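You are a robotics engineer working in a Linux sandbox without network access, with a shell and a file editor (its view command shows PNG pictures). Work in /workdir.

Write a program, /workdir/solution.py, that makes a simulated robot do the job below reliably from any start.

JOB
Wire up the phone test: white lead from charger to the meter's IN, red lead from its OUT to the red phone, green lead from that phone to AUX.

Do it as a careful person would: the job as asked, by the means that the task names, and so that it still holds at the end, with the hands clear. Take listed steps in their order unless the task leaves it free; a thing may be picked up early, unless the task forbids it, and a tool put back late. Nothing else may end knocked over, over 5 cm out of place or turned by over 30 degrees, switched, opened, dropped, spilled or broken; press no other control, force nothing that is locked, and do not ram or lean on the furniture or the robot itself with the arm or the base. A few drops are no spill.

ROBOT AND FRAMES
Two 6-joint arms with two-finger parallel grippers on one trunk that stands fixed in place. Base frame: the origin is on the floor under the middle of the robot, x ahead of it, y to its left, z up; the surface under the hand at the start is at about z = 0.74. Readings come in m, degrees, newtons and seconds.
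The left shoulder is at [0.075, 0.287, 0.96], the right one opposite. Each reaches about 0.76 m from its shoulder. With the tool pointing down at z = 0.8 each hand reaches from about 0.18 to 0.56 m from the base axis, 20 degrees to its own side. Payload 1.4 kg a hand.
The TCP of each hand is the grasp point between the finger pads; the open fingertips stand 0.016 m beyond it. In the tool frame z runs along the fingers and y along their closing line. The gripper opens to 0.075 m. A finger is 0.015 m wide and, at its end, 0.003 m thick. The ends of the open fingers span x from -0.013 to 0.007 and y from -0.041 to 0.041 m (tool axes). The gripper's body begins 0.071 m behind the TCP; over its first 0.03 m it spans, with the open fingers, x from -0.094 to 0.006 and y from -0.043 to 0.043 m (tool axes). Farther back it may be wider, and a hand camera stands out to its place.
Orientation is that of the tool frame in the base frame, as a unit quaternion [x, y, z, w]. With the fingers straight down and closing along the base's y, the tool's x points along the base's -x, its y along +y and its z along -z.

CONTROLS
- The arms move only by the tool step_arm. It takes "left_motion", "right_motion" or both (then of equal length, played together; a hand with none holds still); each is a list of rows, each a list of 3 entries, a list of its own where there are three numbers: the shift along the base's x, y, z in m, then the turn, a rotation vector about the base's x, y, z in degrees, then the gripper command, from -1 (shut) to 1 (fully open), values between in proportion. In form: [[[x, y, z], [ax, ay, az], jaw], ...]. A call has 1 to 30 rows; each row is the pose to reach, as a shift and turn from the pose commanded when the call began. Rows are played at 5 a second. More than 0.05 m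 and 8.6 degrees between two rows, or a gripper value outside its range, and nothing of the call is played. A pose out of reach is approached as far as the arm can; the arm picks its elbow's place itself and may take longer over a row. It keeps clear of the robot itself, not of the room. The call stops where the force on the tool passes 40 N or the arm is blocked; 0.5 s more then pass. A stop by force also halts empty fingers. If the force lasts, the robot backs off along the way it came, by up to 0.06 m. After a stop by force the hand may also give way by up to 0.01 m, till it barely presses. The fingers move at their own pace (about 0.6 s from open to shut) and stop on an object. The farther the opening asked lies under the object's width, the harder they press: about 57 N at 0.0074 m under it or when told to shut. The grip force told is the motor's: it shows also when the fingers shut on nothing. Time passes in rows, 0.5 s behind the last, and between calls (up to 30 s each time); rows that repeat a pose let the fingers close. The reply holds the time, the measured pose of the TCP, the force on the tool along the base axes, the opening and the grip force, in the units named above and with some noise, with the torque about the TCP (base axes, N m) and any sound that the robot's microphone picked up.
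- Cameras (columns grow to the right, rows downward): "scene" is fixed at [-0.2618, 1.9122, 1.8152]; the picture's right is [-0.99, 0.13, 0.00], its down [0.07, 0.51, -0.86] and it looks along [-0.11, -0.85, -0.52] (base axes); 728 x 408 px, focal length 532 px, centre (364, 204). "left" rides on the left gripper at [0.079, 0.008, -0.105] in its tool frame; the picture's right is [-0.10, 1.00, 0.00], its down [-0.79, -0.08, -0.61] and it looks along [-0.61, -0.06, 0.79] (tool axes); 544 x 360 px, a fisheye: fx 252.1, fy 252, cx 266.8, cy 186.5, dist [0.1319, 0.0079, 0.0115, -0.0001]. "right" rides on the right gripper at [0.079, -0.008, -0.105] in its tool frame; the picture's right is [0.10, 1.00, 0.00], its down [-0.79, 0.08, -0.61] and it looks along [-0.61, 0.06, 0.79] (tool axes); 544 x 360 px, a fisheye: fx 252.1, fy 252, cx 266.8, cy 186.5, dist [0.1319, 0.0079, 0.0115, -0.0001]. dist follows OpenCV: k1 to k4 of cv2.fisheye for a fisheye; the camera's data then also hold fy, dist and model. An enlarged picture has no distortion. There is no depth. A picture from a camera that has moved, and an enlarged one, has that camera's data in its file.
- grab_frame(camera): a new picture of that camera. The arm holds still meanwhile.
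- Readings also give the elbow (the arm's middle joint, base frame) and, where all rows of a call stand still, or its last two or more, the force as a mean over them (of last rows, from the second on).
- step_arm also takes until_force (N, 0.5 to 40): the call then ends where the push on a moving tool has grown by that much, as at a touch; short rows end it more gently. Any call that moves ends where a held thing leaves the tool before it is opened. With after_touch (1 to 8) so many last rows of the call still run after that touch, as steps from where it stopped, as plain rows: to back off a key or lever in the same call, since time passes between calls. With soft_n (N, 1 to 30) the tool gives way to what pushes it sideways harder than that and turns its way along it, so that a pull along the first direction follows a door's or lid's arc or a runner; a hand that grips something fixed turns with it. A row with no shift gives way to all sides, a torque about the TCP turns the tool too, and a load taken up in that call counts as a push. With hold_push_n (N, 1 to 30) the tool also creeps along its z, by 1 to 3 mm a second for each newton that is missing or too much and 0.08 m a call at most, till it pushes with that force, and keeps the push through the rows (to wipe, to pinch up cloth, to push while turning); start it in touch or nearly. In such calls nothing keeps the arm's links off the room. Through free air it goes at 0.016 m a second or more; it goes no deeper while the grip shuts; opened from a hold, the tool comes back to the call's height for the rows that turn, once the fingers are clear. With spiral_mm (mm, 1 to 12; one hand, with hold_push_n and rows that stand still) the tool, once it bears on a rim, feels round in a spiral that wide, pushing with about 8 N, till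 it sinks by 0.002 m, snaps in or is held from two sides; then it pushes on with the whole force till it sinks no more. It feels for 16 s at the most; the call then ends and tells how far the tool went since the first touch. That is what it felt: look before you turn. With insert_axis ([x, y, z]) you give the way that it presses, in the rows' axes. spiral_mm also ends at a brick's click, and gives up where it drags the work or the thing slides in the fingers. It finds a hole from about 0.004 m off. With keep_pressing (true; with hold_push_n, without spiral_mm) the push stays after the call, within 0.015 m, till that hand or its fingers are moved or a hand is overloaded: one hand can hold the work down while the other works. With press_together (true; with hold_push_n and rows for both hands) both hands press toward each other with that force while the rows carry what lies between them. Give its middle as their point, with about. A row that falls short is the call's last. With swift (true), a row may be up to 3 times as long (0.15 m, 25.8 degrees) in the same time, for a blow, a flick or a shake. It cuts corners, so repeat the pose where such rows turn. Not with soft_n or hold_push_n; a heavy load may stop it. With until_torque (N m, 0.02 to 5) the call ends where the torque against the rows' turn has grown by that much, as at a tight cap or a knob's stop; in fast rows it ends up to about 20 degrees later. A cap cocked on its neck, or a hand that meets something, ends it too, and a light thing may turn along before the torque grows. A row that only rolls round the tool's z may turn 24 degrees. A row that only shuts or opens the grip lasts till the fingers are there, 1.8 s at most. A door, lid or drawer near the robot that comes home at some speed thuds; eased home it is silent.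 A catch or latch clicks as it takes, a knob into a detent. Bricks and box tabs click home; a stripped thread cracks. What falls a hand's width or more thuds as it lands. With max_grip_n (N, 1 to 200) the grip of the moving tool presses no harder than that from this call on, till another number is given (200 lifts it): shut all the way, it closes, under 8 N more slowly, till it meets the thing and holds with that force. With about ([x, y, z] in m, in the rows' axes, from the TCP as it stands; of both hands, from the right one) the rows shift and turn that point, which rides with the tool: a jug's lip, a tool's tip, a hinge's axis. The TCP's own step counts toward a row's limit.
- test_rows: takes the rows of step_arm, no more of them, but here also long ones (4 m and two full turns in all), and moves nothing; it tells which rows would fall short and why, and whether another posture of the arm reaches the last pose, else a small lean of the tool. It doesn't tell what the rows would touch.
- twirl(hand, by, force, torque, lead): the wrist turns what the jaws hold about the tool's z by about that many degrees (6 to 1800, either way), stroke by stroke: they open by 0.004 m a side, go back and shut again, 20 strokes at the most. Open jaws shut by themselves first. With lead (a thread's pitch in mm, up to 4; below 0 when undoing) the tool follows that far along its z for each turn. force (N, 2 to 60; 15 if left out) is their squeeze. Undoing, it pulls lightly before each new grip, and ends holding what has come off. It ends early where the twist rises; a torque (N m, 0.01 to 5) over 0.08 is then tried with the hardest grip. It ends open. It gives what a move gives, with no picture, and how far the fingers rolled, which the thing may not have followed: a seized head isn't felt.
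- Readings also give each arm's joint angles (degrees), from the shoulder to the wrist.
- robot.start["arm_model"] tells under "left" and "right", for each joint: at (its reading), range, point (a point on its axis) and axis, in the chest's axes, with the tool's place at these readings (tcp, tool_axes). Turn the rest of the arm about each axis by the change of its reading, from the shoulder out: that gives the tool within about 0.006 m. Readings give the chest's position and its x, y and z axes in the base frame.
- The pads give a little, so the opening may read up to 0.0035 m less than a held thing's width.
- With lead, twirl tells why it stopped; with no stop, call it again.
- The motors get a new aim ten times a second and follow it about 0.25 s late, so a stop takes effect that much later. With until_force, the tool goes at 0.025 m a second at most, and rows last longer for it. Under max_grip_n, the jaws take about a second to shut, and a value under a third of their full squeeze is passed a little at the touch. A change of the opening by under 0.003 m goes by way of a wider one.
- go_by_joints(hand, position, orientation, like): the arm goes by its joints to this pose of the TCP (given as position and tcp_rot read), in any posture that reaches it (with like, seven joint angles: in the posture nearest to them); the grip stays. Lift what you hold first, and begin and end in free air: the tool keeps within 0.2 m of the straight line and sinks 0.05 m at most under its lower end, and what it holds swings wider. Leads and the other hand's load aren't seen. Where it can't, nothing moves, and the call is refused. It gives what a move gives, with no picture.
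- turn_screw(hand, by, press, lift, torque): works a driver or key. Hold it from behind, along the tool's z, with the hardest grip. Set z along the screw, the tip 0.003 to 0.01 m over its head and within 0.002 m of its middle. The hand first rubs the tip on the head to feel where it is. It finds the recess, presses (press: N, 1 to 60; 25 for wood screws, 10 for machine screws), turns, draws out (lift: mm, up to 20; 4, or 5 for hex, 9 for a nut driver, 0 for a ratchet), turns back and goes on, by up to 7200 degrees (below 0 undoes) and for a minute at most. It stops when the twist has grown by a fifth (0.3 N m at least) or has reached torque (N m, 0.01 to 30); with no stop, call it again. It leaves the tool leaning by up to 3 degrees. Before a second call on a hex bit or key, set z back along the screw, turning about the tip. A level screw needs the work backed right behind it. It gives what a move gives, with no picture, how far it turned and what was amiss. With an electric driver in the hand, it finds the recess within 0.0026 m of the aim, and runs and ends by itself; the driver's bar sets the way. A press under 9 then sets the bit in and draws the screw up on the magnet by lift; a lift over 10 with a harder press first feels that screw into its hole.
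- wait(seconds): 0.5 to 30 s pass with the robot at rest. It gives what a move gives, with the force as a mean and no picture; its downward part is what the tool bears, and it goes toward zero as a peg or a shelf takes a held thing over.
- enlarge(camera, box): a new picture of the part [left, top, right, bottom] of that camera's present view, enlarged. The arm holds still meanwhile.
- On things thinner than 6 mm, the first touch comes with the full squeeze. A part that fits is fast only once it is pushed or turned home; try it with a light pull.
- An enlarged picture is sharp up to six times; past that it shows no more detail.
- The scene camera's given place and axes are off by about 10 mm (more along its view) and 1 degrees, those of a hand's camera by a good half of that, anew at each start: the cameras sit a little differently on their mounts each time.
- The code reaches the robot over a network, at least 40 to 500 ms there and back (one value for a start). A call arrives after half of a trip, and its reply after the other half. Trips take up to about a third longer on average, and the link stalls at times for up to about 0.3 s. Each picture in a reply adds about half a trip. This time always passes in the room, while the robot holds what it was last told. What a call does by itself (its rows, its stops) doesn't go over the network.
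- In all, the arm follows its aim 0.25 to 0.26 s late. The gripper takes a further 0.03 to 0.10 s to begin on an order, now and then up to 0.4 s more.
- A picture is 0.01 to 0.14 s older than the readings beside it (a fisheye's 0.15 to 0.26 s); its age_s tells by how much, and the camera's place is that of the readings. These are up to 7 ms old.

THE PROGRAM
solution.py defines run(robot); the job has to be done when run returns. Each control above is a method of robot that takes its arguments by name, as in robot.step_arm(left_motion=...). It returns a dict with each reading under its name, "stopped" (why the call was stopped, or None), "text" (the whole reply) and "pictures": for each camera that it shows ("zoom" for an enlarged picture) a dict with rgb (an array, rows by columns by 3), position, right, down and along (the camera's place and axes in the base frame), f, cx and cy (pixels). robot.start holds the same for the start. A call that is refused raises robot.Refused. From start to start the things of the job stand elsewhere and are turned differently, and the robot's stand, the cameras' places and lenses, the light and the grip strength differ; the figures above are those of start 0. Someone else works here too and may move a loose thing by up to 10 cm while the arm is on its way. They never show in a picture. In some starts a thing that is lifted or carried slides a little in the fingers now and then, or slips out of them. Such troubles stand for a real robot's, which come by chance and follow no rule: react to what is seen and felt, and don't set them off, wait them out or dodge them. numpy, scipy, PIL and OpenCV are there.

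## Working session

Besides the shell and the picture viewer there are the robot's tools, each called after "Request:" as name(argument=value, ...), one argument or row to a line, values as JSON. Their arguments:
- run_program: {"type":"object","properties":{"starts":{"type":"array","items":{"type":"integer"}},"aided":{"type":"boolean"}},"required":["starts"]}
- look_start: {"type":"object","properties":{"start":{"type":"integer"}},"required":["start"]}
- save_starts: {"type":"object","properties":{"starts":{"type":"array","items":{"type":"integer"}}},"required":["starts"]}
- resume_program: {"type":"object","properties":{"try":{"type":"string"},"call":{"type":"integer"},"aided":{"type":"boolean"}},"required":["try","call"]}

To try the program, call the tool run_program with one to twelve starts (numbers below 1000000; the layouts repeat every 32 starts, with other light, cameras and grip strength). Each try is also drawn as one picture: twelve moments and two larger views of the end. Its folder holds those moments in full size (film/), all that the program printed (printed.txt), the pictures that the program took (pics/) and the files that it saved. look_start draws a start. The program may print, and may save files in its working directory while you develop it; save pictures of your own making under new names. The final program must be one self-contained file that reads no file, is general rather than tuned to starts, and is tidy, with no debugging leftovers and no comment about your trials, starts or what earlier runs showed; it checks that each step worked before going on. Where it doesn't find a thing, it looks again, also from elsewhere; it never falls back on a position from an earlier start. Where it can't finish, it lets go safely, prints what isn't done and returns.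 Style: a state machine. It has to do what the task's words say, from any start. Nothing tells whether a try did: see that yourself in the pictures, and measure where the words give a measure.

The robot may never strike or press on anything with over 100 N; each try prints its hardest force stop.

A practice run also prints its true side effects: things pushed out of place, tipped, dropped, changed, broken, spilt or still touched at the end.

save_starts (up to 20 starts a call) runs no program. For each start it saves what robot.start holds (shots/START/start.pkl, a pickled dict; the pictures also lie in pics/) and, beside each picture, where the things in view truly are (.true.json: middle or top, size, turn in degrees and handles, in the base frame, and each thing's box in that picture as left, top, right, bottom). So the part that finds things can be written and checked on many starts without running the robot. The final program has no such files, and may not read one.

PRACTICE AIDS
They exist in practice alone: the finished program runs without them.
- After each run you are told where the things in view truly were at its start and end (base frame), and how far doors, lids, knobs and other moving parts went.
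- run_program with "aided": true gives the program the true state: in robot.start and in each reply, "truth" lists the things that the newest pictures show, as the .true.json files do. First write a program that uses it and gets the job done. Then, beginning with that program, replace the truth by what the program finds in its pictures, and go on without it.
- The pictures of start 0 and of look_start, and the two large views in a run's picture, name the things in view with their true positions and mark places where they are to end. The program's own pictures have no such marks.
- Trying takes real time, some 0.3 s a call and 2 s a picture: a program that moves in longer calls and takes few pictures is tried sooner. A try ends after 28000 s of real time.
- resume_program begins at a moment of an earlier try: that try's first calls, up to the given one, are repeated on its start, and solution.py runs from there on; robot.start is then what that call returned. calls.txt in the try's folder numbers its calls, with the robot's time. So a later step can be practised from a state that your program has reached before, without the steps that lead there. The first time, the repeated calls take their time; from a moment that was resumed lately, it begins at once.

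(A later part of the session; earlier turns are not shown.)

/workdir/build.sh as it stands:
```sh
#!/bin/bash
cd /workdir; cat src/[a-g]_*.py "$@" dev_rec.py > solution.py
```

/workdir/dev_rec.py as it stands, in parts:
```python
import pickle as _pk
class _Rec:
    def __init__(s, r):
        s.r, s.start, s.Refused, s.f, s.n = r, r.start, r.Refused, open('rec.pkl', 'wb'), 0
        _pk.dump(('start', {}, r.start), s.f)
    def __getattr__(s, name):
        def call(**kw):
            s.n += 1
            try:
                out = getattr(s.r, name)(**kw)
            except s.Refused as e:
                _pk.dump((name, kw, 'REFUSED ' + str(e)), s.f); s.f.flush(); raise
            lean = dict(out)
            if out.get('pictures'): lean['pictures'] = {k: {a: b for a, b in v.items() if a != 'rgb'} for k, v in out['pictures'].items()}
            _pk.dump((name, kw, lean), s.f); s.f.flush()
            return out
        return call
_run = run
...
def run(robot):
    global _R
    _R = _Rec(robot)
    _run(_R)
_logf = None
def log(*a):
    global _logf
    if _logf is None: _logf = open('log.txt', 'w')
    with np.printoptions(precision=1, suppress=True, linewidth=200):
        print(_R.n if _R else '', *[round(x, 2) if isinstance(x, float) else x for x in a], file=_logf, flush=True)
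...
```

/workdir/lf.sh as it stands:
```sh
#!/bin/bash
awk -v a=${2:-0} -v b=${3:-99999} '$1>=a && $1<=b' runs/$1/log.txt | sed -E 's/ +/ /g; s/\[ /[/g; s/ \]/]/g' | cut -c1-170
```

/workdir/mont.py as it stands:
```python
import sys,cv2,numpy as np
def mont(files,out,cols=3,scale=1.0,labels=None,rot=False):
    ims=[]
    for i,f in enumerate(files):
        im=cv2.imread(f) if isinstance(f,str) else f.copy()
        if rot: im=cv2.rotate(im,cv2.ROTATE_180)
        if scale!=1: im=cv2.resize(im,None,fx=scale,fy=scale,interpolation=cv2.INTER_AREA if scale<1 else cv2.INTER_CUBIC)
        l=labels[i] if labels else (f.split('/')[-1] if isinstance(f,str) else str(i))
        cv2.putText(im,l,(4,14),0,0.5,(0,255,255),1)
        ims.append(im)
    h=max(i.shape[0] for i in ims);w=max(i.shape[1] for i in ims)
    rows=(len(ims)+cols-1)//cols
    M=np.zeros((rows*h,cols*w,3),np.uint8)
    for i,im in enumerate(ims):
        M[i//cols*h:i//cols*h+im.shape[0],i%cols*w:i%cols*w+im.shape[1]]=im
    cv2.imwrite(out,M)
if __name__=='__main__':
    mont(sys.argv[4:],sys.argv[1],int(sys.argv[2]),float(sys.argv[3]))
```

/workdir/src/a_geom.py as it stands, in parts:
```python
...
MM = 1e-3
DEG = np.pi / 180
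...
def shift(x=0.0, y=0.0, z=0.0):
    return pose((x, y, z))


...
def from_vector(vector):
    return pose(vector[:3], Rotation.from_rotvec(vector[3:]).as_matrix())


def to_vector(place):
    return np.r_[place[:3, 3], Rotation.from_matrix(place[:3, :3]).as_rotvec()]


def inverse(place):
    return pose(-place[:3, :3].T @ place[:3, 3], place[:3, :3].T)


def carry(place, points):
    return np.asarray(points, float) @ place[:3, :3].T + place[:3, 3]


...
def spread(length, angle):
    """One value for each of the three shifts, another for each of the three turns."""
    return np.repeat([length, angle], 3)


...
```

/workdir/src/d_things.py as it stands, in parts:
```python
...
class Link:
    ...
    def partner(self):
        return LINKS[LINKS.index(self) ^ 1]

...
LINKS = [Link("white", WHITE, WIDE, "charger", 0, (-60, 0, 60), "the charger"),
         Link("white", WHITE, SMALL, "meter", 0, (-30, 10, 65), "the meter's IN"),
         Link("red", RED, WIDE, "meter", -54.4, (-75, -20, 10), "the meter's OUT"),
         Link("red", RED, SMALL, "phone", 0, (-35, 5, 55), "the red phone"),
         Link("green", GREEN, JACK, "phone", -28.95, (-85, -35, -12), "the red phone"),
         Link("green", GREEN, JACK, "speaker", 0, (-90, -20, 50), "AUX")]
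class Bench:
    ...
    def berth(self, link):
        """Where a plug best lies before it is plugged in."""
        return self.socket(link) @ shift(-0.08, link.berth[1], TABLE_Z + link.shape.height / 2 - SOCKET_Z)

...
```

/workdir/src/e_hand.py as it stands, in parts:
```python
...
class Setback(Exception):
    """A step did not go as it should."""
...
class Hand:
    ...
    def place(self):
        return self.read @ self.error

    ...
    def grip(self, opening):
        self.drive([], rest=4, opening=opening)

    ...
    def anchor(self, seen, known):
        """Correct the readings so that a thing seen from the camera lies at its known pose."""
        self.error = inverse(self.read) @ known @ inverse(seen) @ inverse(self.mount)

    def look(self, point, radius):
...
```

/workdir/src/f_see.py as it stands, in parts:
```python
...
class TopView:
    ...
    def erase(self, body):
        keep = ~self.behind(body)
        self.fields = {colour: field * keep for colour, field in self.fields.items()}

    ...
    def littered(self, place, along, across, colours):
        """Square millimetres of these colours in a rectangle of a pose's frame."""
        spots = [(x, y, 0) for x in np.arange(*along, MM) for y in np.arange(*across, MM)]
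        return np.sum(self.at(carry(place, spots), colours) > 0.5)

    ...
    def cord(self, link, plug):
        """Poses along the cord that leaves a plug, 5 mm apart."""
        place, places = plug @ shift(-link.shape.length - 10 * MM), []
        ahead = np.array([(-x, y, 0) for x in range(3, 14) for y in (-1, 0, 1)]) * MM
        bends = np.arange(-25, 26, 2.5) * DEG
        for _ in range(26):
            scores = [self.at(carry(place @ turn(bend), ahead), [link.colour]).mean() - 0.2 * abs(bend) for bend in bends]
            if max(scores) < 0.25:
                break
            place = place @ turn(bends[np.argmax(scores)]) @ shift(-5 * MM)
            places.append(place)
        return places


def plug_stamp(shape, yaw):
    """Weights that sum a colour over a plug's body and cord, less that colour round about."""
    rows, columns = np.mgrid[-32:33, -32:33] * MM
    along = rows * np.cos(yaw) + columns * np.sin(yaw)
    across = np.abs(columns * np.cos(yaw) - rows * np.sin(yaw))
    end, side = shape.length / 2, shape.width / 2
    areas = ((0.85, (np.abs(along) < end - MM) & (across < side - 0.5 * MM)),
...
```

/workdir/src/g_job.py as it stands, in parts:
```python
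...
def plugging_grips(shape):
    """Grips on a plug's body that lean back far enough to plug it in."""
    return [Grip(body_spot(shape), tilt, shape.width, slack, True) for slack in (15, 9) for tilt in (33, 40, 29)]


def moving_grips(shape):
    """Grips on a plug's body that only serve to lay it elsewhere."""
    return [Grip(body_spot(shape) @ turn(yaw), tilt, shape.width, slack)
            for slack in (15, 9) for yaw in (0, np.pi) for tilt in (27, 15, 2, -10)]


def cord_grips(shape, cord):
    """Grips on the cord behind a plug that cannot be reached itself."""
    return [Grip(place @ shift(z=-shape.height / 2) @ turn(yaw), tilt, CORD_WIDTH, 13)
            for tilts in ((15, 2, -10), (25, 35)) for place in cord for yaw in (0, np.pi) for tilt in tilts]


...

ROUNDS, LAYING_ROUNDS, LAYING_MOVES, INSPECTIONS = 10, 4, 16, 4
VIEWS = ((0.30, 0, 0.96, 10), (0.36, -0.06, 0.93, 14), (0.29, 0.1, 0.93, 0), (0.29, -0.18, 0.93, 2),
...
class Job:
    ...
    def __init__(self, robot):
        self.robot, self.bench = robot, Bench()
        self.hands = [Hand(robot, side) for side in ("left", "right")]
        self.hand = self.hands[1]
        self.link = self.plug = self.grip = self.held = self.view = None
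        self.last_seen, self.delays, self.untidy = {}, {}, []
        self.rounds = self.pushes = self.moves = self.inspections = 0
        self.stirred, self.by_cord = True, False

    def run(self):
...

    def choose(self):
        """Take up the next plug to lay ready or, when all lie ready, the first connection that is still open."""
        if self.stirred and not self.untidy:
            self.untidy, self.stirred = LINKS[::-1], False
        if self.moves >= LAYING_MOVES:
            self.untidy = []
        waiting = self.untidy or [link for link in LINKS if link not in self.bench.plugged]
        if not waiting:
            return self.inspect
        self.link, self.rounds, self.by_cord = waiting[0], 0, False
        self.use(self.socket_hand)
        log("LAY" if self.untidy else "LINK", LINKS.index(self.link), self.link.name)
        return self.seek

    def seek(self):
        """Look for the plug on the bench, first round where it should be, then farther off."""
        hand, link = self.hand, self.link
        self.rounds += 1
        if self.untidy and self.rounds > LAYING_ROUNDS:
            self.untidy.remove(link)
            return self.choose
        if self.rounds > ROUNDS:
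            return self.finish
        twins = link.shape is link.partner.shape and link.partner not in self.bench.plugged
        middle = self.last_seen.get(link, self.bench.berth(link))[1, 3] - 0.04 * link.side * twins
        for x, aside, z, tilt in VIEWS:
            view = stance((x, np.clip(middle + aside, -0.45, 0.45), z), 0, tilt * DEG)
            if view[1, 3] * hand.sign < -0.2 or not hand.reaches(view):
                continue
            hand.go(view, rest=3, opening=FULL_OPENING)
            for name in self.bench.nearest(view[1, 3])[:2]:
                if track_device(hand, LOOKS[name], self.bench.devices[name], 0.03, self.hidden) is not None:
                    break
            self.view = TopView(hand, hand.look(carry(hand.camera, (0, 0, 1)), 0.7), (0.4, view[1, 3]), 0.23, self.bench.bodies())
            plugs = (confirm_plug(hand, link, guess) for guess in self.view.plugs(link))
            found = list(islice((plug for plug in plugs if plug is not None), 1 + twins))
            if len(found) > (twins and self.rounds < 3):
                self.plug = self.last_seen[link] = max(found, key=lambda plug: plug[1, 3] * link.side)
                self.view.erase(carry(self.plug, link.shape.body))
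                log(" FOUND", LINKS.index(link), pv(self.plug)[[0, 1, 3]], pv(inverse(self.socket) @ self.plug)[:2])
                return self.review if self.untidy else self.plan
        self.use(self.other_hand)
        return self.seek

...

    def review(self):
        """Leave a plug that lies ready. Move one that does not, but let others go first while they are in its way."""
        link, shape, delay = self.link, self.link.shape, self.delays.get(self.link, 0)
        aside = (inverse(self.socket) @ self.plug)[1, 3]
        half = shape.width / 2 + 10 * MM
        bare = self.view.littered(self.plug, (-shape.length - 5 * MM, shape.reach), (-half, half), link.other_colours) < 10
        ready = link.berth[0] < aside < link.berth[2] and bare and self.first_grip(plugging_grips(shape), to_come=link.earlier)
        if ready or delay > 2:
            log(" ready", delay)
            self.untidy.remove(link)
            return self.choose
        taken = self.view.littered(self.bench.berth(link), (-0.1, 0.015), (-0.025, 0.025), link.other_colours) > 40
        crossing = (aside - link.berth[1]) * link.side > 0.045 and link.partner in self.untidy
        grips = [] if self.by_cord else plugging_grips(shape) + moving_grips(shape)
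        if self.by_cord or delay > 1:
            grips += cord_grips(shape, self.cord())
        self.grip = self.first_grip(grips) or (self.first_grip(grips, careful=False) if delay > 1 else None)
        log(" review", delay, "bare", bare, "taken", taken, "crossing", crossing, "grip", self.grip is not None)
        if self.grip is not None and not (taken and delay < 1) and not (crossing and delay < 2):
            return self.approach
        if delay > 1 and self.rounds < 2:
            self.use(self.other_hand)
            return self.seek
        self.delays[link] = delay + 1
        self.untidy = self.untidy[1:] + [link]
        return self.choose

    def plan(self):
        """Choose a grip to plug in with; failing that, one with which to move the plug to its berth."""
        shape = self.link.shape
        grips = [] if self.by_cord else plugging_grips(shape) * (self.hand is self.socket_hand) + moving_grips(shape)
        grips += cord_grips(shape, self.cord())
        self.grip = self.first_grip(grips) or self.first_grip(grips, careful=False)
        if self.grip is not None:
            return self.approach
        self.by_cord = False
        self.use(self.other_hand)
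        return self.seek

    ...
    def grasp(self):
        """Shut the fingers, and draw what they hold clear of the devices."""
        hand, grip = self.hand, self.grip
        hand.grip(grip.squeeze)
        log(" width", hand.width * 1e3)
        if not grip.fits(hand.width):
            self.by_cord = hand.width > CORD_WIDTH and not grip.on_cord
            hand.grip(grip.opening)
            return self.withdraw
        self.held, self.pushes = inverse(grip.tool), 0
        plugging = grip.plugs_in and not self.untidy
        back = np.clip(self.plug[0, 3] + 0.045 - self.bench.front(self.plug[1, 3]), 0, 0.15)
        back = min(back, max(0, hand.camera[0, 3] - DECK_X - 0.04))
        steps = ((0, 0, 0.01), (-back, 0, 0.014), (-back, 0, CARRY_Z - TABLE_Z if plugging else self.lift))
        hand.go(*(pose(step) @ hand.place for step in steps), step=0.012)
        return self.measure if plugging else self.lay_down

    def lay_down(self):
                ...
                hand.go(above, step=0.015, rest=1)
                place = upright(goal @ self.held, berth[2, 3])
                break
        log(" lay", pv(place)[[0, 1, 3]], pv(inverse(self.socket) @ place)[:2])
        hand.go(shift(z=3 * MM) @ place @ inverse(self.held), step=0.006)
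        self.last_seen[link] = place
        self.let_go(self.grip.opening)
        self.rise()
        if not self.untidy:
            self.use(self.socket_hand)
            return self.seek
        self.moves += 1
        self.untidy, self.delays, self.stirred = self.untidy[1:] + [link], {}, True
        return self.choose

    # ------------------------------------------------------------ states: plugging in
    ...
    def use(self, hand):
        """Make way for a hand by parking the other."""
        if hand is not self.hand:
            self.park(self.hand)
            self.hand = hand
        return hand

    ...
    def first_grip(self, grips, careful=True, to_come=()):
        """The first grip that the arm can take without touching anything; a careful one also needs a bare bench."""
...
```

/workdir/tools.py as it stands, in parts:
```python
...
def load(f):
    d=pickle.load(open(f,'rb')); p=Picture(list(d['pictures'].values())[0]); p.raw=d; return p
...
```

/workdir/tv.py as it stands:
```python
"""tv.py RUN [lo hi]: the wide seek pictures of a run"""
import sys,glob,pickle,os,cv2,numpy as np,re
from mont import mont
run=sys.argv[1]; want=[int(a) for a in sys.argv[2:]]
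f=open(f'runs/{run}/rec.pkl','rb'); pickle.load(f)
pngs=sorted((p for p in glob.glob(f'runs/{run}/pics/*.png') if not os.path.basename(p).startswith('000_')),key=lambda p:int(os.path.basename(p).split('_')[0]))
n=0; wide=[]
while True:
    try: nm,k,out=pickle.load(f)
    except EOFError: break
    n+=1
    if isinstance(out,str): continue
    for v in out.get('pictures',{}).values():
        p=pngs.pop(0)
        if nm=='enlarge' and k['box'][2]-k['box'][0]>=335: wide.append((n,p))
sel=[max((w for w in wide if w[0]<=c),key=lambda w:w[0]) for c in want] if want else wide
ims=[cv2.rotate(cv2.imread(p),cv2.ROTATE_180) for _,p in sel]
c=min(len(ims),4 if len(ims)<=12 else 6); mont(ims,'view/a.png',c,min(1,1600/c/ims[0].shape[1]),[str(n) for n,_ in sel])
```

View /workdir/view/a.png

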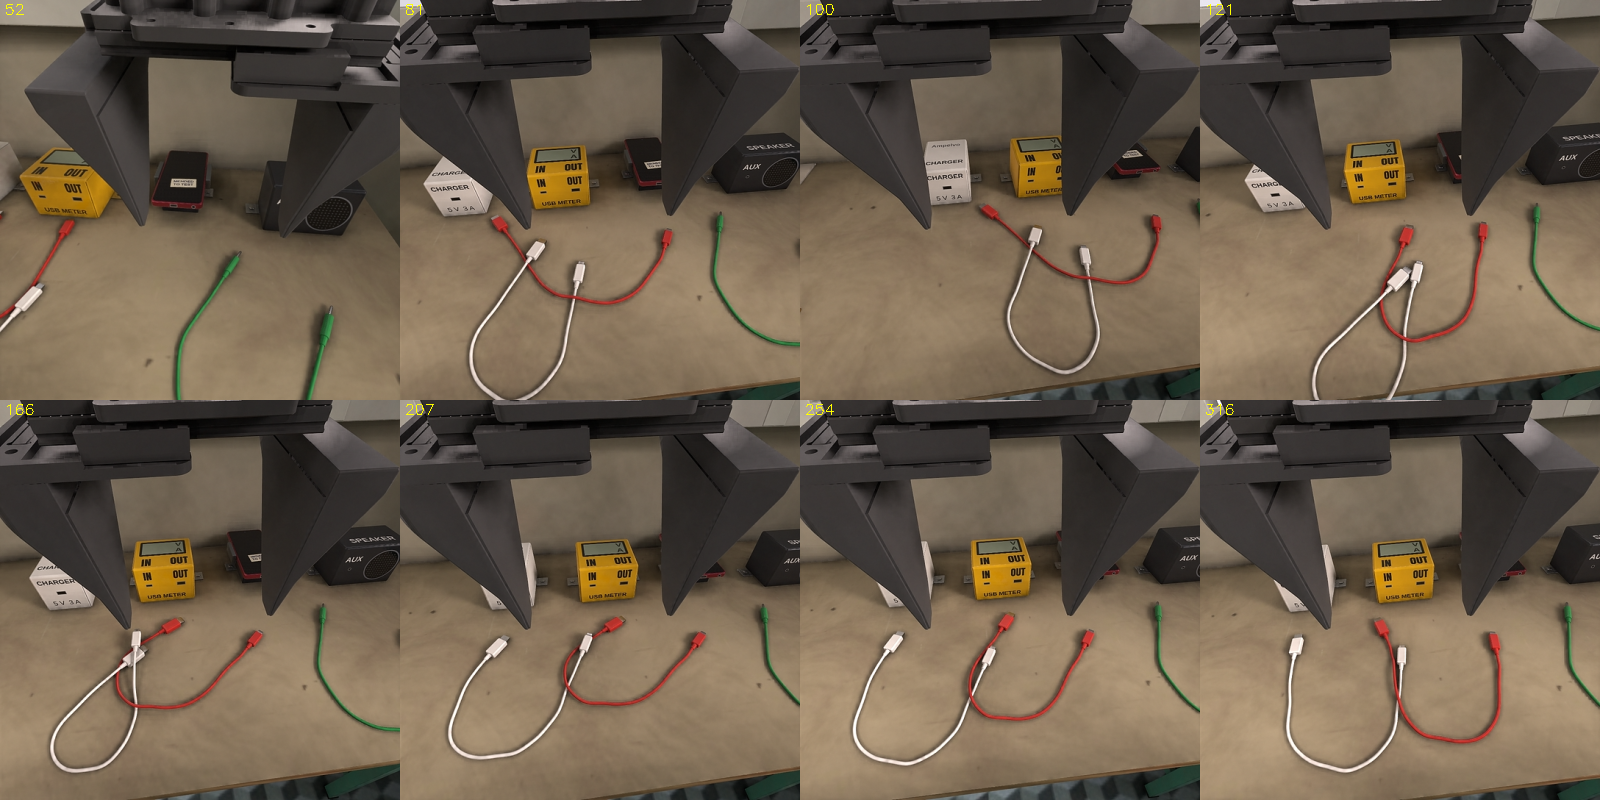

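```bash
cd /workdir && ./lf.sh 020_start3 326 463 | grep -E 'LAY |FOUND|review|grip|spot|device|lay|width|TABLE|ready' | cut -c1-110
```

```text
327 spot [-1.4 1.8 2.1 0.4]
329 spot [-1.1 -0.8 -0.1 -0.]
338 TABLE small plug [0.1 -0. -0.1] [-4.8 3. 7.7]
339 width 11.7
341 lay [432.5 179.1 -0.5] [-95. 40.]
344 LAY 1 the white lead's small plug in the meter's IN
346 device 1.0 775 [0.6 -2.1 -2.9 -0.2 -0.1 0.2]
348 FOUND 1 [437.7 175.8 -3.6] [-89.8 36.8]
348 review 0 bare False taken False crossing False grip False
348 LAY 1 the white lead's small plug in the meter's IN
350 device 1.0 775 [0.1 -0.9 -0. -0.1 -0. -0.]
352 FOUND 1 [437.9 175.9 -3.6] [-89.6 36.9]
352 review 1 bare False taken False crossing False grip False
352 LAY 1 the white lead's small plug in the meter's IN
354 device 1.0 774 [-0.6 0.1 0.5 -0. -0. 0.]
356 FOUND 1 [437.9 175.8 -3.6] [-89.6 36.8]
356 review 2 bare False taken False crossing False grip True
356 grip True 27.4 [-15.7 0. 0.] 33.0
358 spot [-0.7 3.6 2.4 0.5]
360 spot [-1.3 -1.1 -0.3 -0.]
370 TABLE small plug [0.4 0.6 0.1] [-2.6 0.3 9.2]
371 width 11.4
373 lay [447.3 149. -0.5] [-80. 10.]
376 LAY 1 the white lead's small plug in the meter's IN
378 device 1.0 775 [1.4 -2.6 -2.9 -0. 0.1 -0.1]
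380 FOUND 1 [444.1 148.6 -2.1] [-83.2 9.6]
380 review 0 bare False taken True crossing False grip False
380 LAY 1 the white lead's small plug in the meter's IN
382 device 1.0 775 [-0.6 0. -0.6 -0. 0.1 0.]
384 FOUND 1 [444.2 148.5 -2.] [-83.1 9.5]
384 review 1 bare False taken True crossing False grip False
384 LAY 1 the white lead's small plug in the meter's IN
386 device 1.0 775 [-0.6 0.2 0.6 -0. -0. 0.]
388 FOUND 1 [444. 148.3 -2.] [-83.3 9.3]
388 review 2 bare False taken True crossing False grip True
388 grip False 17.0 [-40.7 -0.2 2.5] 15.0
390 spot [-1.4 3.1 2.6 0.4]
392 spot [-0. -0.6 -0.6 -0.1]
400 TABLE small plug [0.4 0.5 0.7] [-0.6 -0.1 6.6]
401 width 4.3
403 lay [447.1 129. -1.8] [-80. -10.]
406 LAY 1 the white lead's small plug in the meter's IN
408 device 1.0 774 [2. -1.9 -2. 0. -0.1 -0.1]
410 FOUND 1 [438.9 129.3 -6.] [-88.2 -9.7]
410 ready 0
411 LAY 5 the green lead's jack plug in AUX
413 device 0.89 550 [6.9 -6.2 2. 0.3 -0.8 -0.9]
416 FOUND 5 [396.1 -250.5 -29.4] [-126. -32.9]
416 ready 0
416 LAY 4 the green lead's jack plug in the red phone
418 device 0.9 557 [-0.5 2.4 -0.4 0.1 0. 0.1]
421 FOUND 4 [465.6 -152. -29.3] [-56.8 -63.4]
421 ready 0
421 LAY 3 the red lead's small plug in the red phone
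423 device 1.0 598 [-5.9 5. -1.2 -0.2 0.6 0.7]
425 FOUND 3 [429.4 -13.5 -26.9] [-94.2 45.8]
425 ready 0
426 LAY 2 the red lead's wide plug in the meter's OUT
428 device 1.0 768 [-5.9 2.2 5.7 0.1 0. -0.]
431 FOUND 2 [474.3 182.2 24.] [-53.3 97.9]
431 review 0 bare True taken False crossing False grip False
431 LAY 1 the white lead's small plug in the meter's IN
433 device 1.0 775 [-7.9 -4.6 5.8 -0. -0.1 0.2]
435 FOUND 1 [439. 129.1 -6.] [-88.2 -9.9]
435 ready 0
435 LAY 0 the white lead's wide plug in the charger
437 device 1.0 558 [-6.9 0.2 5.8 -0.1 -0.4 0.5]
439 FOUND 0 [459.1 288.4 -1.2] [-70.1 6.1]
439 ready 0
439 LAY 2 the red lead's wide plug in the meter's OUT
441 device 1.0 775 [-6.4 0.2 5.4 0.2 0.3 -0.3]
444 FOUND 2 [474.4 182.9 23.9] [-53.1 98.5]
444 review 1 bare True taken False crossing False grip True
444 grip True 31.0 [-18. 0. 0.] 33.0
446 spot [-8.9 2. -0. 0.4]
451 device 1.0 754 [12.9 -4.6 8.2 -0.4 -0.3 -0.1]
454 FOUND 2 [457.4 191.5 24.4] [-70.3 107.1]
454 review 1 bare True taken False crossing False grip False
454 LAY 2 the red lead's wide plug in the meter's OUT
456 device 0.26 202 [-22. 9.7 11.4 0.2 0.1 0.3]
457 device 0.11 12 [-26.9 16.1 13.8 0. 0.1 -0.]
460 FOUND 2 [453. 197.8 24.5] [-74.7 113.2]
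460 review 2 bare True taken False crossing False grip True
460 grip False 17.0 [-56.6 -2.1 -25.] 15.0
462 spot [21. 2.5 -15.4 0.5]
```

```bash
cd /workdir && for s in 0 7 11; do echo == $s; ./lf.sh 020_start$s 25 999 | grep -E 'FOUND|review|grip|lay|width|ready' | tr '\n' ' ' | sed -E 's/[0-9]+ FOUND/\nFOUND/g; s/ [0-9]+ (review|grip|lay|width|ready)/ \1/g; s/False/F/g; s/True/T/g; s/bare|taken|crossing//g; s/ +/ /g' | cut -c1-170; done
```

```text
== 0

FOUND 5 [377. -216.3 -14.5] [-101.7 55.8] review 0 F F F grip T grip T 23.8 [-15.6 0. 0.] 33.0 width 7.2 lay [399.7 -291.7 0.7] [-80. -20.] 
FOUND 4 [418.8 -99.7 20.6] [-58.4 41.9] review 0 T F T grip T 
FOUND 3 [397.5 -40.3 16.5] [-79. 72.6] review 0 T T F grip T 
FOUND 2 [374.4 78.9 17.4] [-102.8 47.4] review 0 F F T grip T 
FOUND 1 [454.3 208.2 -22.5] [-21.4 121.5] review 0 T T F grip T 
FOUND 0 [509.7 310.5 -22.2] [35.2 79.3] review 0 T F T grip T 
FOUND 5 [401.4 -298.7 -6.7] [-78.4 -27.] ready 0 
FOUND 4 [418.4 -99.9 20.4] [-58.8 41.8] review 1 T F F grip T grip T 23.8 [-15.6 0. 0.] 33.0 width 7.2 lay [398.1 -176.9 0.7] [-80. -35.] 
FOUND 3 [398.5 -40.7 16.4] [-78. 72.2] review 0 T F F grip T grip T 27.4 [-15.7 0. 0.] 33.0 width 11.3 lay [397.3 -107.9 0.7] [-80. 5.] 
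FOUND 2 [374.6 79.4 20.7] [-102.6 47.9] review 0 F F T grip T 
FOUND 1 [454.4 208.4 -22.4] [-21.3 121.6] review 0 T T F grip T 
FOUND 0 [509.7 310.7 -22.4] [35.2 79.5] review 0 T F T grip T 
FOUND 4 [397. -179. -1.] [-81.1 -37.1] ready 0 
FOUND 3 [395. -113.6 -3.2] [-82.3 -0.6] ready 0 
FOUND 2 [374.6 79.4 20.7] [-102.6 47.9] review 1 F F F grip T grip T 31.0 [-18. 0. 0.] 33.0 width 14.9 lay [397.9 11.8 0.6] [-80. -20.] 
FOUND 1 [454. 208.3 -22.5] [-21.8 121.5] review 0 T F F grip T grip T 27.4 [-15.7 0. 0.] 33.0 width 11.4 lay [397. 96.2 0.6] [-80. 10.] 
FOUND 0 [500.2 305.9 20.1] [25.6 74.8] review 0 T F T grip F 
FOUND 2 [399. 14.2 -0.9] [-78.8 -17.5] ready 0 
FOUND 1 [398.9 93.7 -32.7] [-78.1 7.6] ready 0 
FOUND 0 [501.1 306.1 20.1] [26.6 75.] review 1 T F F grip F 
FOUND 0 [500.3 306.1 20.1] [25.8 75.] review 2 T F F grip T grip F 17.0 [-82.8 3.5 -7.5] 15.0 width 2.9 lay [395.3 230. 19.8] [-80. 0.] 
FOUND 0 [394.8 236.2 19.2] [-80.5 6.2] ready 0 
FOUND 5 [401.2 -299.1 -9.7] [-78.6 -27.4] ready 0 
FOUND 4 [396.9 -179. -1.1] [-81.2 -37.1] ready 0 
FOUND 3 [394.8 -113.7 -3.2] [-82.5 -0.7] ready 0 
FOUND 2 [398.9 14.2 -0.9] [-78.9 -17.6] ready 0 
FOUND 1 [399.9 98.6 -0.5] [-77.1 12.4] ready 0 
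FOUND 0 [394.8 236.3 19.3] [-80.4 6.3] ready 0 
FOUND 0 [394.8 236.3 19.3] [-80.4 6.3] 
== 7

FOUND 5 [313.8 -115. 27.7] [-160.9 60.] review 0 F F F grip T grip F 23.8 [-15.6 0. 0.] 15.0 width 7.5 lay [395.3 -194.3 0.4] [-80. -20.] 
FOUND 4 [266.5 -0.6 54.4] [-207. 44.6] review 0 F F T grip T 
FOUND 3 [427.4 62.1 13.2] [-45.5 77.] review 0 T F F grip T grip T 27.4 [-15.7 0. 0.] 33.0 width 11.2 lay [393.6 -10.2 0.5] [-80. 5.] 
FOUND 2 [434.5 167. 14.6] [-39.8 37.9] review 0 T F T grip T 
FOUND 1 [363.6 183.8 -6.8] [-110.6 0.9] ready 0 
FOUND 0 [389. 297.3 -6.8] [-84.1 -29.6] ready 0 
FOUND 5 [396.9 -174.5 7.2] [-78.2 -0.2] ready 0 
FOUND 4 [269.4 14.6 54.4] [-203.9 59.8] review 0 F F F grip T grip F 23.8 [-15.6 0. 0.] 2.0 width 7.5 lay [394.1 -79.2 0.5] [-80. -35.] 
FOUND 3 [399.9 -5.5 -13.8] [-73.6 9.6] ready 0 
FOUND 2 [434.6 167. 14.6] [-39.7 37.9] review 0 T F F grip T grip T 31.0 [-18. 0. 0.] 33.0 width 14.7 lay [394.8 108.7 0.5] [-80. -20.] 
FOUND 4 [392.7 -76.8 -0.9] [-81.4 -32.7] ready 0 
FOUND 2 [398.3 108.1 -1.7] [-76.5 -20.6] ready 0 
FOUND 5 [397.5 -171.5 11.7] [-77.6 2.8] ready 0 
FOUND 4 [392. -76.4 -0.8] [-82.1 -32.2] ready 0 
FOUND 3 [399.4 -5.7 -10.7] [-74.1 9.4] ready 0 
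FOUND 2 [398.4 108.2 -1.7] [-76.4 -20.6] ready 0 
FOUND 1 [363.6 183.9 -6.7] [-110.6 1.] ready 0 
FOUND 0 [388.9 297.2 -6.7] [-84.2 -29.7] ready 0 
FOUND 0 [388.9 297.2 -6.7] [-84.2 -29.6] 
== 11

FOUND 5 [343.5 -204.8 1.6] [-133.4 13.6] review 0 F F F grip T grip F 23.8 [-15.6 0. 0.] 15.0 width 7.7 lay [397.2 -237.8 0.6] [-80. -20.] 
FOUND 4 [348.7 -78.4 19.5] [-126.8 10.] review 0 F F F grip T grip T 23.8 [-15.6 0. 0.] 33.0 width 7.6 lay [395.9 -123. 0.5] [-80. -35.] 
FOUND 3 [452.4 83.6 -11.5] [-21.6 142.1] review 0 T F F grip T grip T 27.4 [-15.7 0. 0.] 33.0 width 11.4 lay [395.3 -54. 0.5] [-80. 5.] 
FOUND 2 [457.3 211.2 33.1] [-17. 125.3] review 0 T T T grip T 
FOUND 1 [339.8 85.6 -8.5] [-135.7 -53.4] review 0 T T T grip T 
FOUND 0 [379.7 122.7 -34.6] [-95.6 -160.3] review 0 F F F grip T grip T 31.0 [-18. 0. 0.] 33.0 width 15.2 lay [393.9 283.1 0.5] [-80. 0.] 
FOUND 5 [397.5 -247.5 2.9] [-79.8 -29.7] ready 0 
FOUND 4 [392.9 -124.3 2.6] [-83. -36.3] ready 0 
FOUND 3 [391.4 -54.3 -26.8] [-83.9 4.7] ready 0 
FOUND 2 [457.6 210.6 34.2] [-16.7 124.8] review 0 T T F grip T 
FOUND 1 [338.3 80.6 -25.9] [-137.3 -58.5] review 0 T T T grip T 
FOUND 0 [393.4 283. 4.6] [-80.5 -0.1] ready 0 
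FOUND 2 [457.3 210.5 34.2] [-17. 124.7] review 1 T T F grip T grip T 31.0 [-18. 0. 0.] 33.0 width 15.0 lay [395.7 65.2 0.6] [-80. -20.] 
FOUND 1 [337.8 80.3 -27.6] [-137.8 -58.8] review 0 F F F grip F 
FOUND 2 [395.8 67.1 -3.] [-79.9 -18.2] ready 0 
FOUND 1 [338.1 80.1 -27.6] [-137.5 -59.] review 1 F F F grip F 
FOUND 1 [338.1 80.2 -27.6] [-137.5 -58.9] review 2 F F F grip T grip F 17.0 [-40.7 0. 0.] 15.0 width 3.2 lay [394.9 149.6 -27.7] [-80. 10.] 
FOUND 1 [391.7 154.8 -13.7] [-83.1 15.2] ready 0 
FOUND 5 [404.3 -238. 7.4] [-72.9 -20.3] ready 0 
FOUND 4 [393.8 -127. 4.3] [-82.1 -39.1] ready 0 
FOUND 3 [390.9 -50.4 -4.6] [-84.3 8.7] ready 0 
FOUND 2 [395.9 66.8 -2.9] [-79.8 -18.4] ready 0 
FOUND 1 [391.8 154.5 -13.8] [-83.1 14.9] ready 0 
FOUND 0 [393.5 282.6 0.1] [-80.4 -0.5] ready 0 
FOUND 0 [394. 282.6 0.1] [-80. -0.4] 
```

```bash
cd /workdir && cat > rd.py <<'EOF'
"""rd.py RUN lo hi: readings"""
import sys,pickle,numpy as np
run=sys.argv[1]; lo,hi=map(int,sys.argv[2:4])
f=open(f'runs/{run}/rec.pkl','rb'); pickle.load(f); n=0
np.set_printoptions(precision=1,suppress=True,linewidth=200)
while n<hi:
    nm,k,out=pickle.load(f); n+=1
    if n<lo or nm!='step_arm': continue
    if isinstance(out,str): print(n,out); continue
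    s='left' if 'left_motion' in k else 'right'
    print(n,s[0],len(k[s+'_motion']),round(out['t']),np.array(out[s+'_position'])*1e3,np.array(out[s+'_joint angles']),np.array(out[s+'_ft_force']),round(out[s+'_width']*1e3,1),out['stopped'] or '',out.get('heard',''))
EOF
python rd.py 020_start3 398 463; python tv.py 020_start3 410 431 435 439 444 454 460
```

```text
398 l 3 796 [399.1 146.8 757.8] [ 24.   35.4   0.  111.7  19.6  95.1  22.5] [-1.1  0.7  1.5] 17.2  
399 l 3 798 [399.  147.8 757.2] [ 23.8  35.4   0.  111.9  19.5  95.   22.5] [-0.5 -1.3  3.6] 17.2  
400 l 3 799 [398.7 147.4 756.8] [ 23.9  35.5   0.  111.9  19.4  95.   22.5] [-1.5  0.8  6.1] 17.2  
401 l 4 801 [398.4 147.1 757.3] [ 23.9  35.5   0.  111.9  19.4  94.9  22.4] [-1.2 -0.1  6.2] 4.3  
402 l 5 803 [399.2 147.5 765.3] [ 23.8  34.3   0.  111.5  20.9  94.9  22.4] [ 3.2 -1.8 -2.9] 4.3  
403 l 3 806 [402.5 126.2 773.4] [ 26.3  34.9   0.  108.   23.7  94.9  24.3] [-4.1  1.   0.9] 4.3  
404 l 5 808 [398.6 128.7 759.5] [ 26.3  37.    0.  108.3  22.6  95.2  24.9] [-0.4  0.9  1.5] 4.2  
405 l 4 810 [398.2 128.8 758.5] [ 26.3  37.1   0.  108.3  22.6  95.3  24.9] [-2.7  1.3  1.7] 17.4  
406 l 6 812 [402.4 126.9 865.6] [26.4 25.3  0.  99.1 42.7 95.3 24.9] [ 0.3  0.4 -1.9] 17.4  
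407 l 8 815 [297.2 130.4 959.1] [ 33.6   5.7   0.  102.4  64.7  94.6  32.2] [-0.1  0.6 -0.8] 75.4  
411 l 9 823 [306.8 375.9 993.3] [-17.3  -5.7   0.  106.1  66.7  85.2 -17.2] [-3.  -0.9 -2.6] 75.4  
412 r 9 826 [ 297.2 -204.5  963.5] [ 18.5  -4.2   0.  111.6  62.1  89.7  19.5] [-3.3 -0.9 -1.1] 75.2  
417 r 4 834 [ 302.2 -193.3  961.2] [ 21.4  -2.7   0.  110.6  61.3  92.2  23.1] [-2.4 -1.9 -0.4] 75.2  
422 r 8 843 [303.6 -54.4 962.2] [43.1 13.8  0.  92.1 64.1 96.1 44.4] [-2.2 -2.7 -1.5] 75.2  
426 r 11 852 [ 300.1 -378.6 1001.4] [-19.6  -8.2   0.  106.5  67.2  83.7 -15.4] [-0.2  0.1  0.5] 75.2  
427 l 14 856 [306.   59.3 952. ] [41.7 15.7  0.  92.2 63.8 93.8 38.5] [-2.8  2.9 -1.6] 75.4  
432 l 6 864 [308.  131.6 949.4] [ 32.    7.2   0.  102.9  62.   93.9  31.4] [ 2.4 -2.3  1.2] 75.4  
436 l 8 872 [307.4 282.1 952.3] [  3.7  -3.9   0.  113.7  60.9  90.    2.2] [ 3.5 -0.1  0.5] 75.4  
440 l 7 879 [305.3 175.7 949.5] [ 24.8   1.5   0.  109.1  60.4  92.3  22. ] [-4.2  1.1 -0.5] 75.4  
445 l 11 888 [462.6 172.5 821.8] [ 22.5  28.1   0.  109.2  18.7 111.9  39.9] [-0.3 -1.1  0.7] 56.3  
447 l 10 893 [453.  172.2 756. ] [ 23.3  36.3   0.  114.4   6.3 112.9  41.1] [-4.6  0.5 11.9] 30.8  
449 l 5 896 [460.  168.5 843.5] [ 23.4  24.8   0.  108.8  21.5 112.9  41.2] [ 1.2  0.5 -2.5] 30.9  
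450 l 10 898 [294.1 181.5 940.6] [ 25.4  -0.4   0.  113.1  59.1  94.   24.6] [1.3 0.1 0. ] 74.6  
455 l 6 907 [348.  172.7 919.6] [ 22.5  11.6   0.  104.6  55.2  92.9  20.6] [-3.1  1.6 -1.7] 74.6  
461 l 10 918 [452.1 149.2 792.2] [20.4 38.8  0.  95.9 31.1 93.  17.5] [-0.5  0.   1.9] 41.9  
463 l 23 922 [458.8 165.8 765.7] [16.5 44.1  0.  93.5 30.6 88.6 15. ] [ 1.7 -0.6  6.3] 16.7 stopped in row 7 (left hand): the force on the tool passed its limit at 50 N (the readings are from after the stop); the commanded pose is now the measured one 
```

View /workdir/view/a.png

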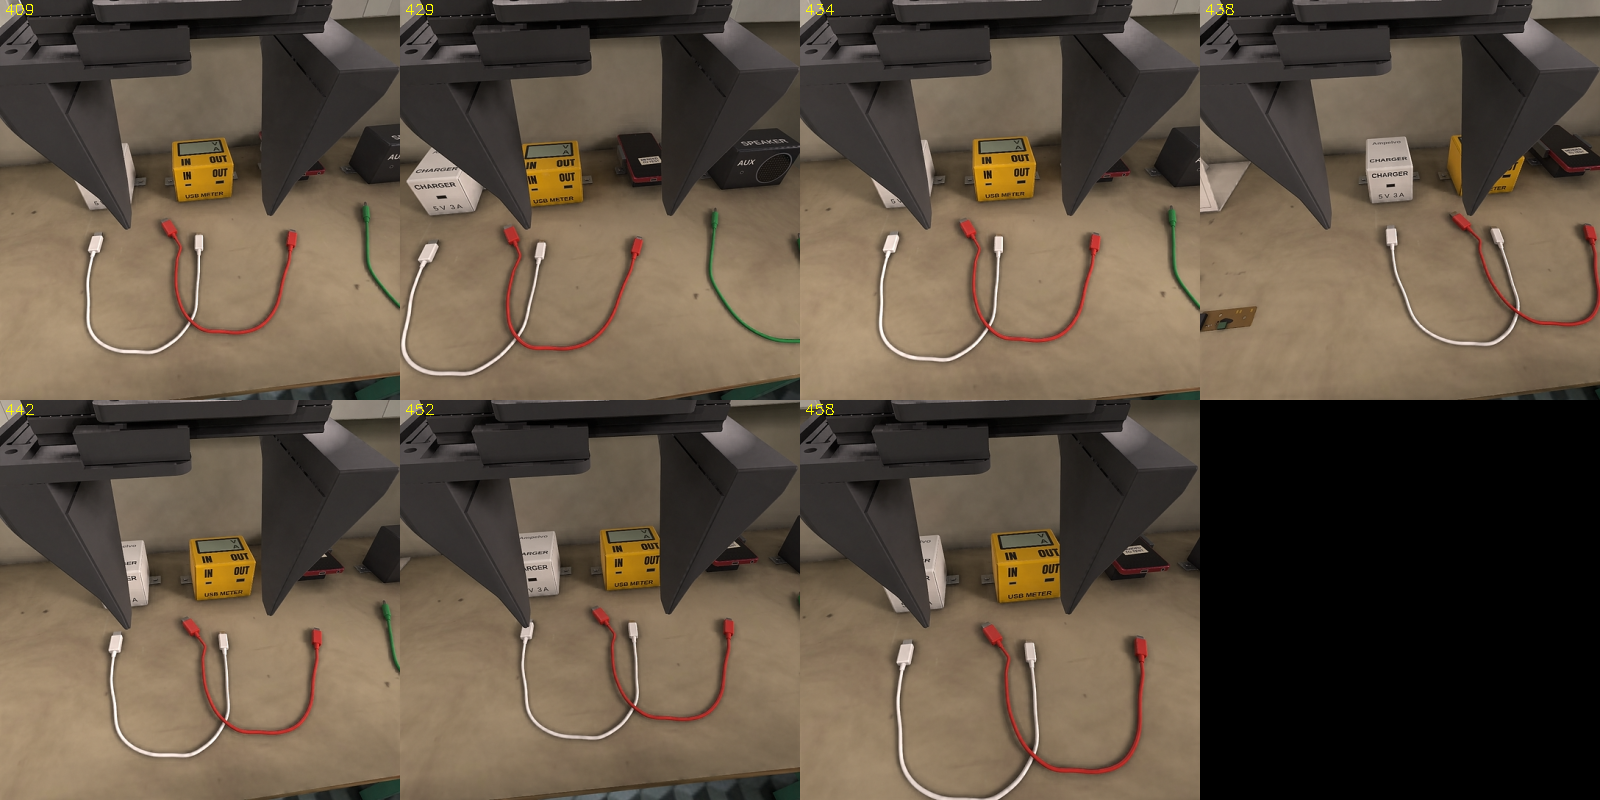

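```bash
cd /workdir && python - <<'EOF'
p='src/e_hand.py'; s=open(p).read()
s=s.replace('''        self.error = inverse(self.read) @ known @ inverse(seen) @ inverse(self.mount)
''','''        error = to_vector(inverse(self.read) @ known @ inverse(seen) @ inverse(self.mount))
        log("  error", error[:3] * 1e3, error[3:] / DEG)
        if np.any(np.abs(error) > spread(0.045, 13 * DEG)):
            self.error = np.eye(4)
            raise Setback("what the camera sees does not agree with the readings")
        self.error = from_vector(error)
''')
open(p,'w').write(s)

p='src/f_see.py'; s=open(p).read()
s=s.replace('''            places.append(place)
        return places

''','''            places.append(place)
        return places

    def pinned(self, link, plug):
        """Whether another lead lies across a plug or the first stretch of its cord."""
        places = [plug @ shift(-x) for x in np.arange(0, link.shape.length + 10 * MM, 5 * MM)] + self.cord(link, plug)
        places += [places[-1] @ shift(-x * MM) for x in (5, 10)]
        return sum(self.littered(place, (-4.5 * MM, 0), (0, MM / 2), link.other_colours) for place in places) > 2

''')
open(p,'w').write(s)

p='src/g_job.py'; s=open(p).read()
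s=s.replace("ROUNDS, LAYING_ROUNDS, LAYING_MOVES, INSPECTIONS = 10, 4, 16, 4","ROUNDS, LAYING_ROUNDS, LAYING_MOVES, INSPECTIONS = 10, 4, 3, 4")
s=s.replace('''        self.last_seen, self.delays, self.untidy = {}, {}, []
        self.rounds = self.pushes = self.moves = self.inspections = 0
        self.stirred, self.by_cord = True, False
''','''        self.last_seen, self.hindrances, self.moves, self.queue = {}, {}, [], LINKS[::-1]
        self.rounds = self.pushes = self.inspections = 0
        self.laying, self.by_cord = True, False
''')
a=s.index("    def choose(self):"); b=s.index("    def seek(self):")
s=s[:a]+'''    def choose(self):
        """Take up a plug not judged since things were last moved, else the one that is easiest to lay ready;
        when no more can be laid ready, the first connection that is still open."""
        self.link = min(self.queue, key=lambda link: self.hindrances.get(link, -1))
        self.laying = self.laying and self.hindrances.get(self.link) != np.inf
        self.queue = [link for link in self.queue if link is not self.link] + [self.link]
        if not self.laying:
            if len(self.bench.plugged) == len(LINKS):
                return self.inspect
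            self.link = next(link for link in LINKS if link not in self.bench.plugged)
        self.rounds, self.by_cord = 0, False
        self.use(self.socket_hand)
        log("LAY" if self.laying else "LINK", LINKS.index(self.link), self.link.name)
        return self.seek

'''+s[b:]
s=s.replace('''        if self.untidy and self.rounds > LAYING_ROUNDS:
            self.untidy.remove(link)
            return self.choose
''','''        if self.laying and self.rounds > LAYING_ROUNDS:
            self.hindrances[link] = np.inf
            return self.choose
''')
s=s.replace("self.bench.devices[name], 0.03, self.hidden)","self.bench.devices[name], 0.04, self.hidden)")
s=s.replace("self.view.erase(carry(self.plug, link.shape.body))","self.view.erase(carry(self.plug, np.r_[link.shape.body, link.shape.metal]))")
s=s.replace("return self.review if self.untidy else self.plan","return self.review if self.laying else self.plan")
a=s.index("    def review(self):"); b=s.index("    def plan(self):")
s=s[:a]+'''    def review(self):
        """Leave a plug that lies ready. Move one that does not; if something hinders that, only once it is chosen again."""
        link, shape, view = self.link, self.link.shape, self.view
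        aside, half = (inverse(self.socket) @ self.plug)[1, 3], shape.width / 2 + 10 * MM
        bare = view.littered(self.plug, (-shape.length - 5 * MM, shape.reach), (-half, half), link.other_colours) < 10
        ready = bare and link.berth[0] < aside < link.berth[2] and self.first_grip(plugging_grips(shape), to_come=link.earlier)
        if ready or self.moves.count(link) >= LAYING_MOVES:
            log(" ready", bool(ready))
            self.hindrances[link] = np.inf
            return self.choose
        grips = (plugging_grips(shape) + moving_grips(shape)) * (not self.by_cord) + cord_grips(shape, self.cord())
        careful = self.first_grip(grips)
        self.grip = careful or self.first_grip(grips, careful=False)
        if self.grip is None:
            self.use(self.other_hand)
            return self.seek
        taken = view.littered(self.bench.berth(link), (-0.1, 0.015), (-0.025, 0.025), link.other_colours) > 40
        crossing = (aside - link.berth[1]) * link.side > 0.045 and self.hindrances.get(link.partner) != np.inf
        hindrance = (taken + 2 * crossing + 2 * self.grip.on_cord + 3 * view.pinned(link, self.plug) + 4 * (not careful)
                     + 2 * self.moves.count(link))
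        log(" review", hindrance, "bare", bare, "taken", taken, "crossing", crossing, "cord", self.grip.on_cord, "pinned", view.pinned(link, self.plug), "careful", bool(careful))
        if hindrance <= self.hindrances.get(link, 0):
            return self.approach
        self.hindrances[link] = hindrance if link not in self.hindrances else hindrance + 1
        return self.choose

'''+s[b:]
s=s.replace("plugging = grip.plugs_in and not self.untidy","plugging = grip.plugs_in and not self.laying")
s=s.replace('''        if not self.untidy:
            self.use(self.socket_hand)
            return self.seek
        self.moves += 1
        self.untidy, self.delays, self.stirred = self.untidy[1:] + [link], {}, True
        return self.choose
''','''        if not self.laying:
            self.use(self.socket_hand)
            return self.seek
        self.moves.append(link)
        swept = min(place[1, 3], self.plug[1, 3]) - 0.25, max(place[1, 3], self.plug[1, 3]) + 0.25
        self.hindrances = {other: hindrance for other, hindrance in self.hindrances.items()
                           if other in self.last_seen and not swept[0] < self.last_seen[other][1, 3] < swept[1]}
        return self.choose
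''')
open(p,'w').write(s)
EOF
grep -n "untidy\|delays\|stirred" src/*.py; grep -h "  spot" runs/020_start{0,7,11}/log.txt | awk '{$1="";print}' | head -40 | paste - - | column -t
```

```text
bash: column: command not found
```

```bash
cd /workdir && python - <<'EOF'
p='src/g_job.py'; s=open(p).read()
s=s.replace('''        crossing = (aside - link.berth[1]) * link.side > 0.045 and self.hindrances.get(link.partner) != np.inf
''','''        partner = self.last_seen.get(link.partner, shift(y=-0.12 * link.side) @ self.plug)
        crossing = (self.bench.berth(link)[1, 3] - partner[1, 3]) * link.side < 0.07
''')
open(p,'w').write(s)
p='dev_rec.py'; s=open(p).read()
s=s.replace("            lean = dict(out)\n","            s.t = out.get('t', s.t)\n            if s.t > _CAP: raise _Cap\n            lean = dict(out)\n")
s=s.replace("class _Rec:\n","_CAP = globals().get('_CAP', 1800)\nclass _Cap(BaseException): pass\nclass _Rec:\n    t = 0\n")
s=s.replace("    _run(_R)\n","    try: _run(_R)\n    except _Cap: print('dev time cap')\n")
open(p,'w').write(s)
EOF
cat > lay.sh <<'EOF'
#!/bin/bash
./lf.sh $1 25 ${2:-9999} | sed '/ LINK /q' | grep -E 'FOUND|review|grip|lay|width|ready|SETBACK|WITHDRAW' | tr '\n' ' ' | sed -E 's/([0-9]+) FOUND/\n\1 F/g; s/ [0-9]+ (review|grip|lay|width|ready)/ \1/g; s/(bare|careful) True//g; s/(taken|crossing|cord|pinned) False//g; s/True/T/g; s/False/F/g; s/\.[0-9]?([] ])/\1/g; s/ +/ /g' | cut -c1-190 | grep -v 'ready T'
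EOF
chmod +x lay.sh; ./build.sh && python -c "import solution"; grep -h "  spot" runs/020_start{0,7,11}/log.txt | awk '{$1="";print}' | head -24 | paste - -
```

```text
 spot [-2. -4.1 0.6 -0.4]	 spot [ 0.5 -0.4 -1.3 -0.2]
 spot [-2.7 -0.3 -2. 0.5]	 spot [-0.9 2.4 -0.2 0.1]
 spot [-1.8 0. -3.6 0.3]	 spot [-1.2 0.4 -0. -0.1]
 spot [-4.4 -1.9 2. 0.2]	 spot [ 0.4 1.1 -0.1 0.1]
 spot [-1.8 0.9 4. 0.1]	 spot [ 0.4 -1.1 -1.4 -0. ]
 spot [-3. -3.9 1. -0.1]	 spot [-0.1 1.5 -0.1 0.3]
 spot [ 6.5 4.3 -1.1 0.1]	 spot [-1.5 0.4 1.5 0.1]
 spot [ 3.8 -13.3 2. -1. ]	 spot [-1.3 -0.6 -0.9 -0.2]
 spot [-0.2 -0.6 2.8 0.4]	 spot [-1.1 -1.1 0.8 -0.1]
 spot [-1.8 -0.5 1.3 0.4]	 spot [-0.2 -0.3 -0. 0. ]
 spot [ 3.2 -2. -0.4 -0.1]	 spot [ 1. -0.6 -0.8 0. ]
 spot [-6. 2.6 -1.3 0.9]	 spot [-0.1 -1.8 -0.9 0.1]
```

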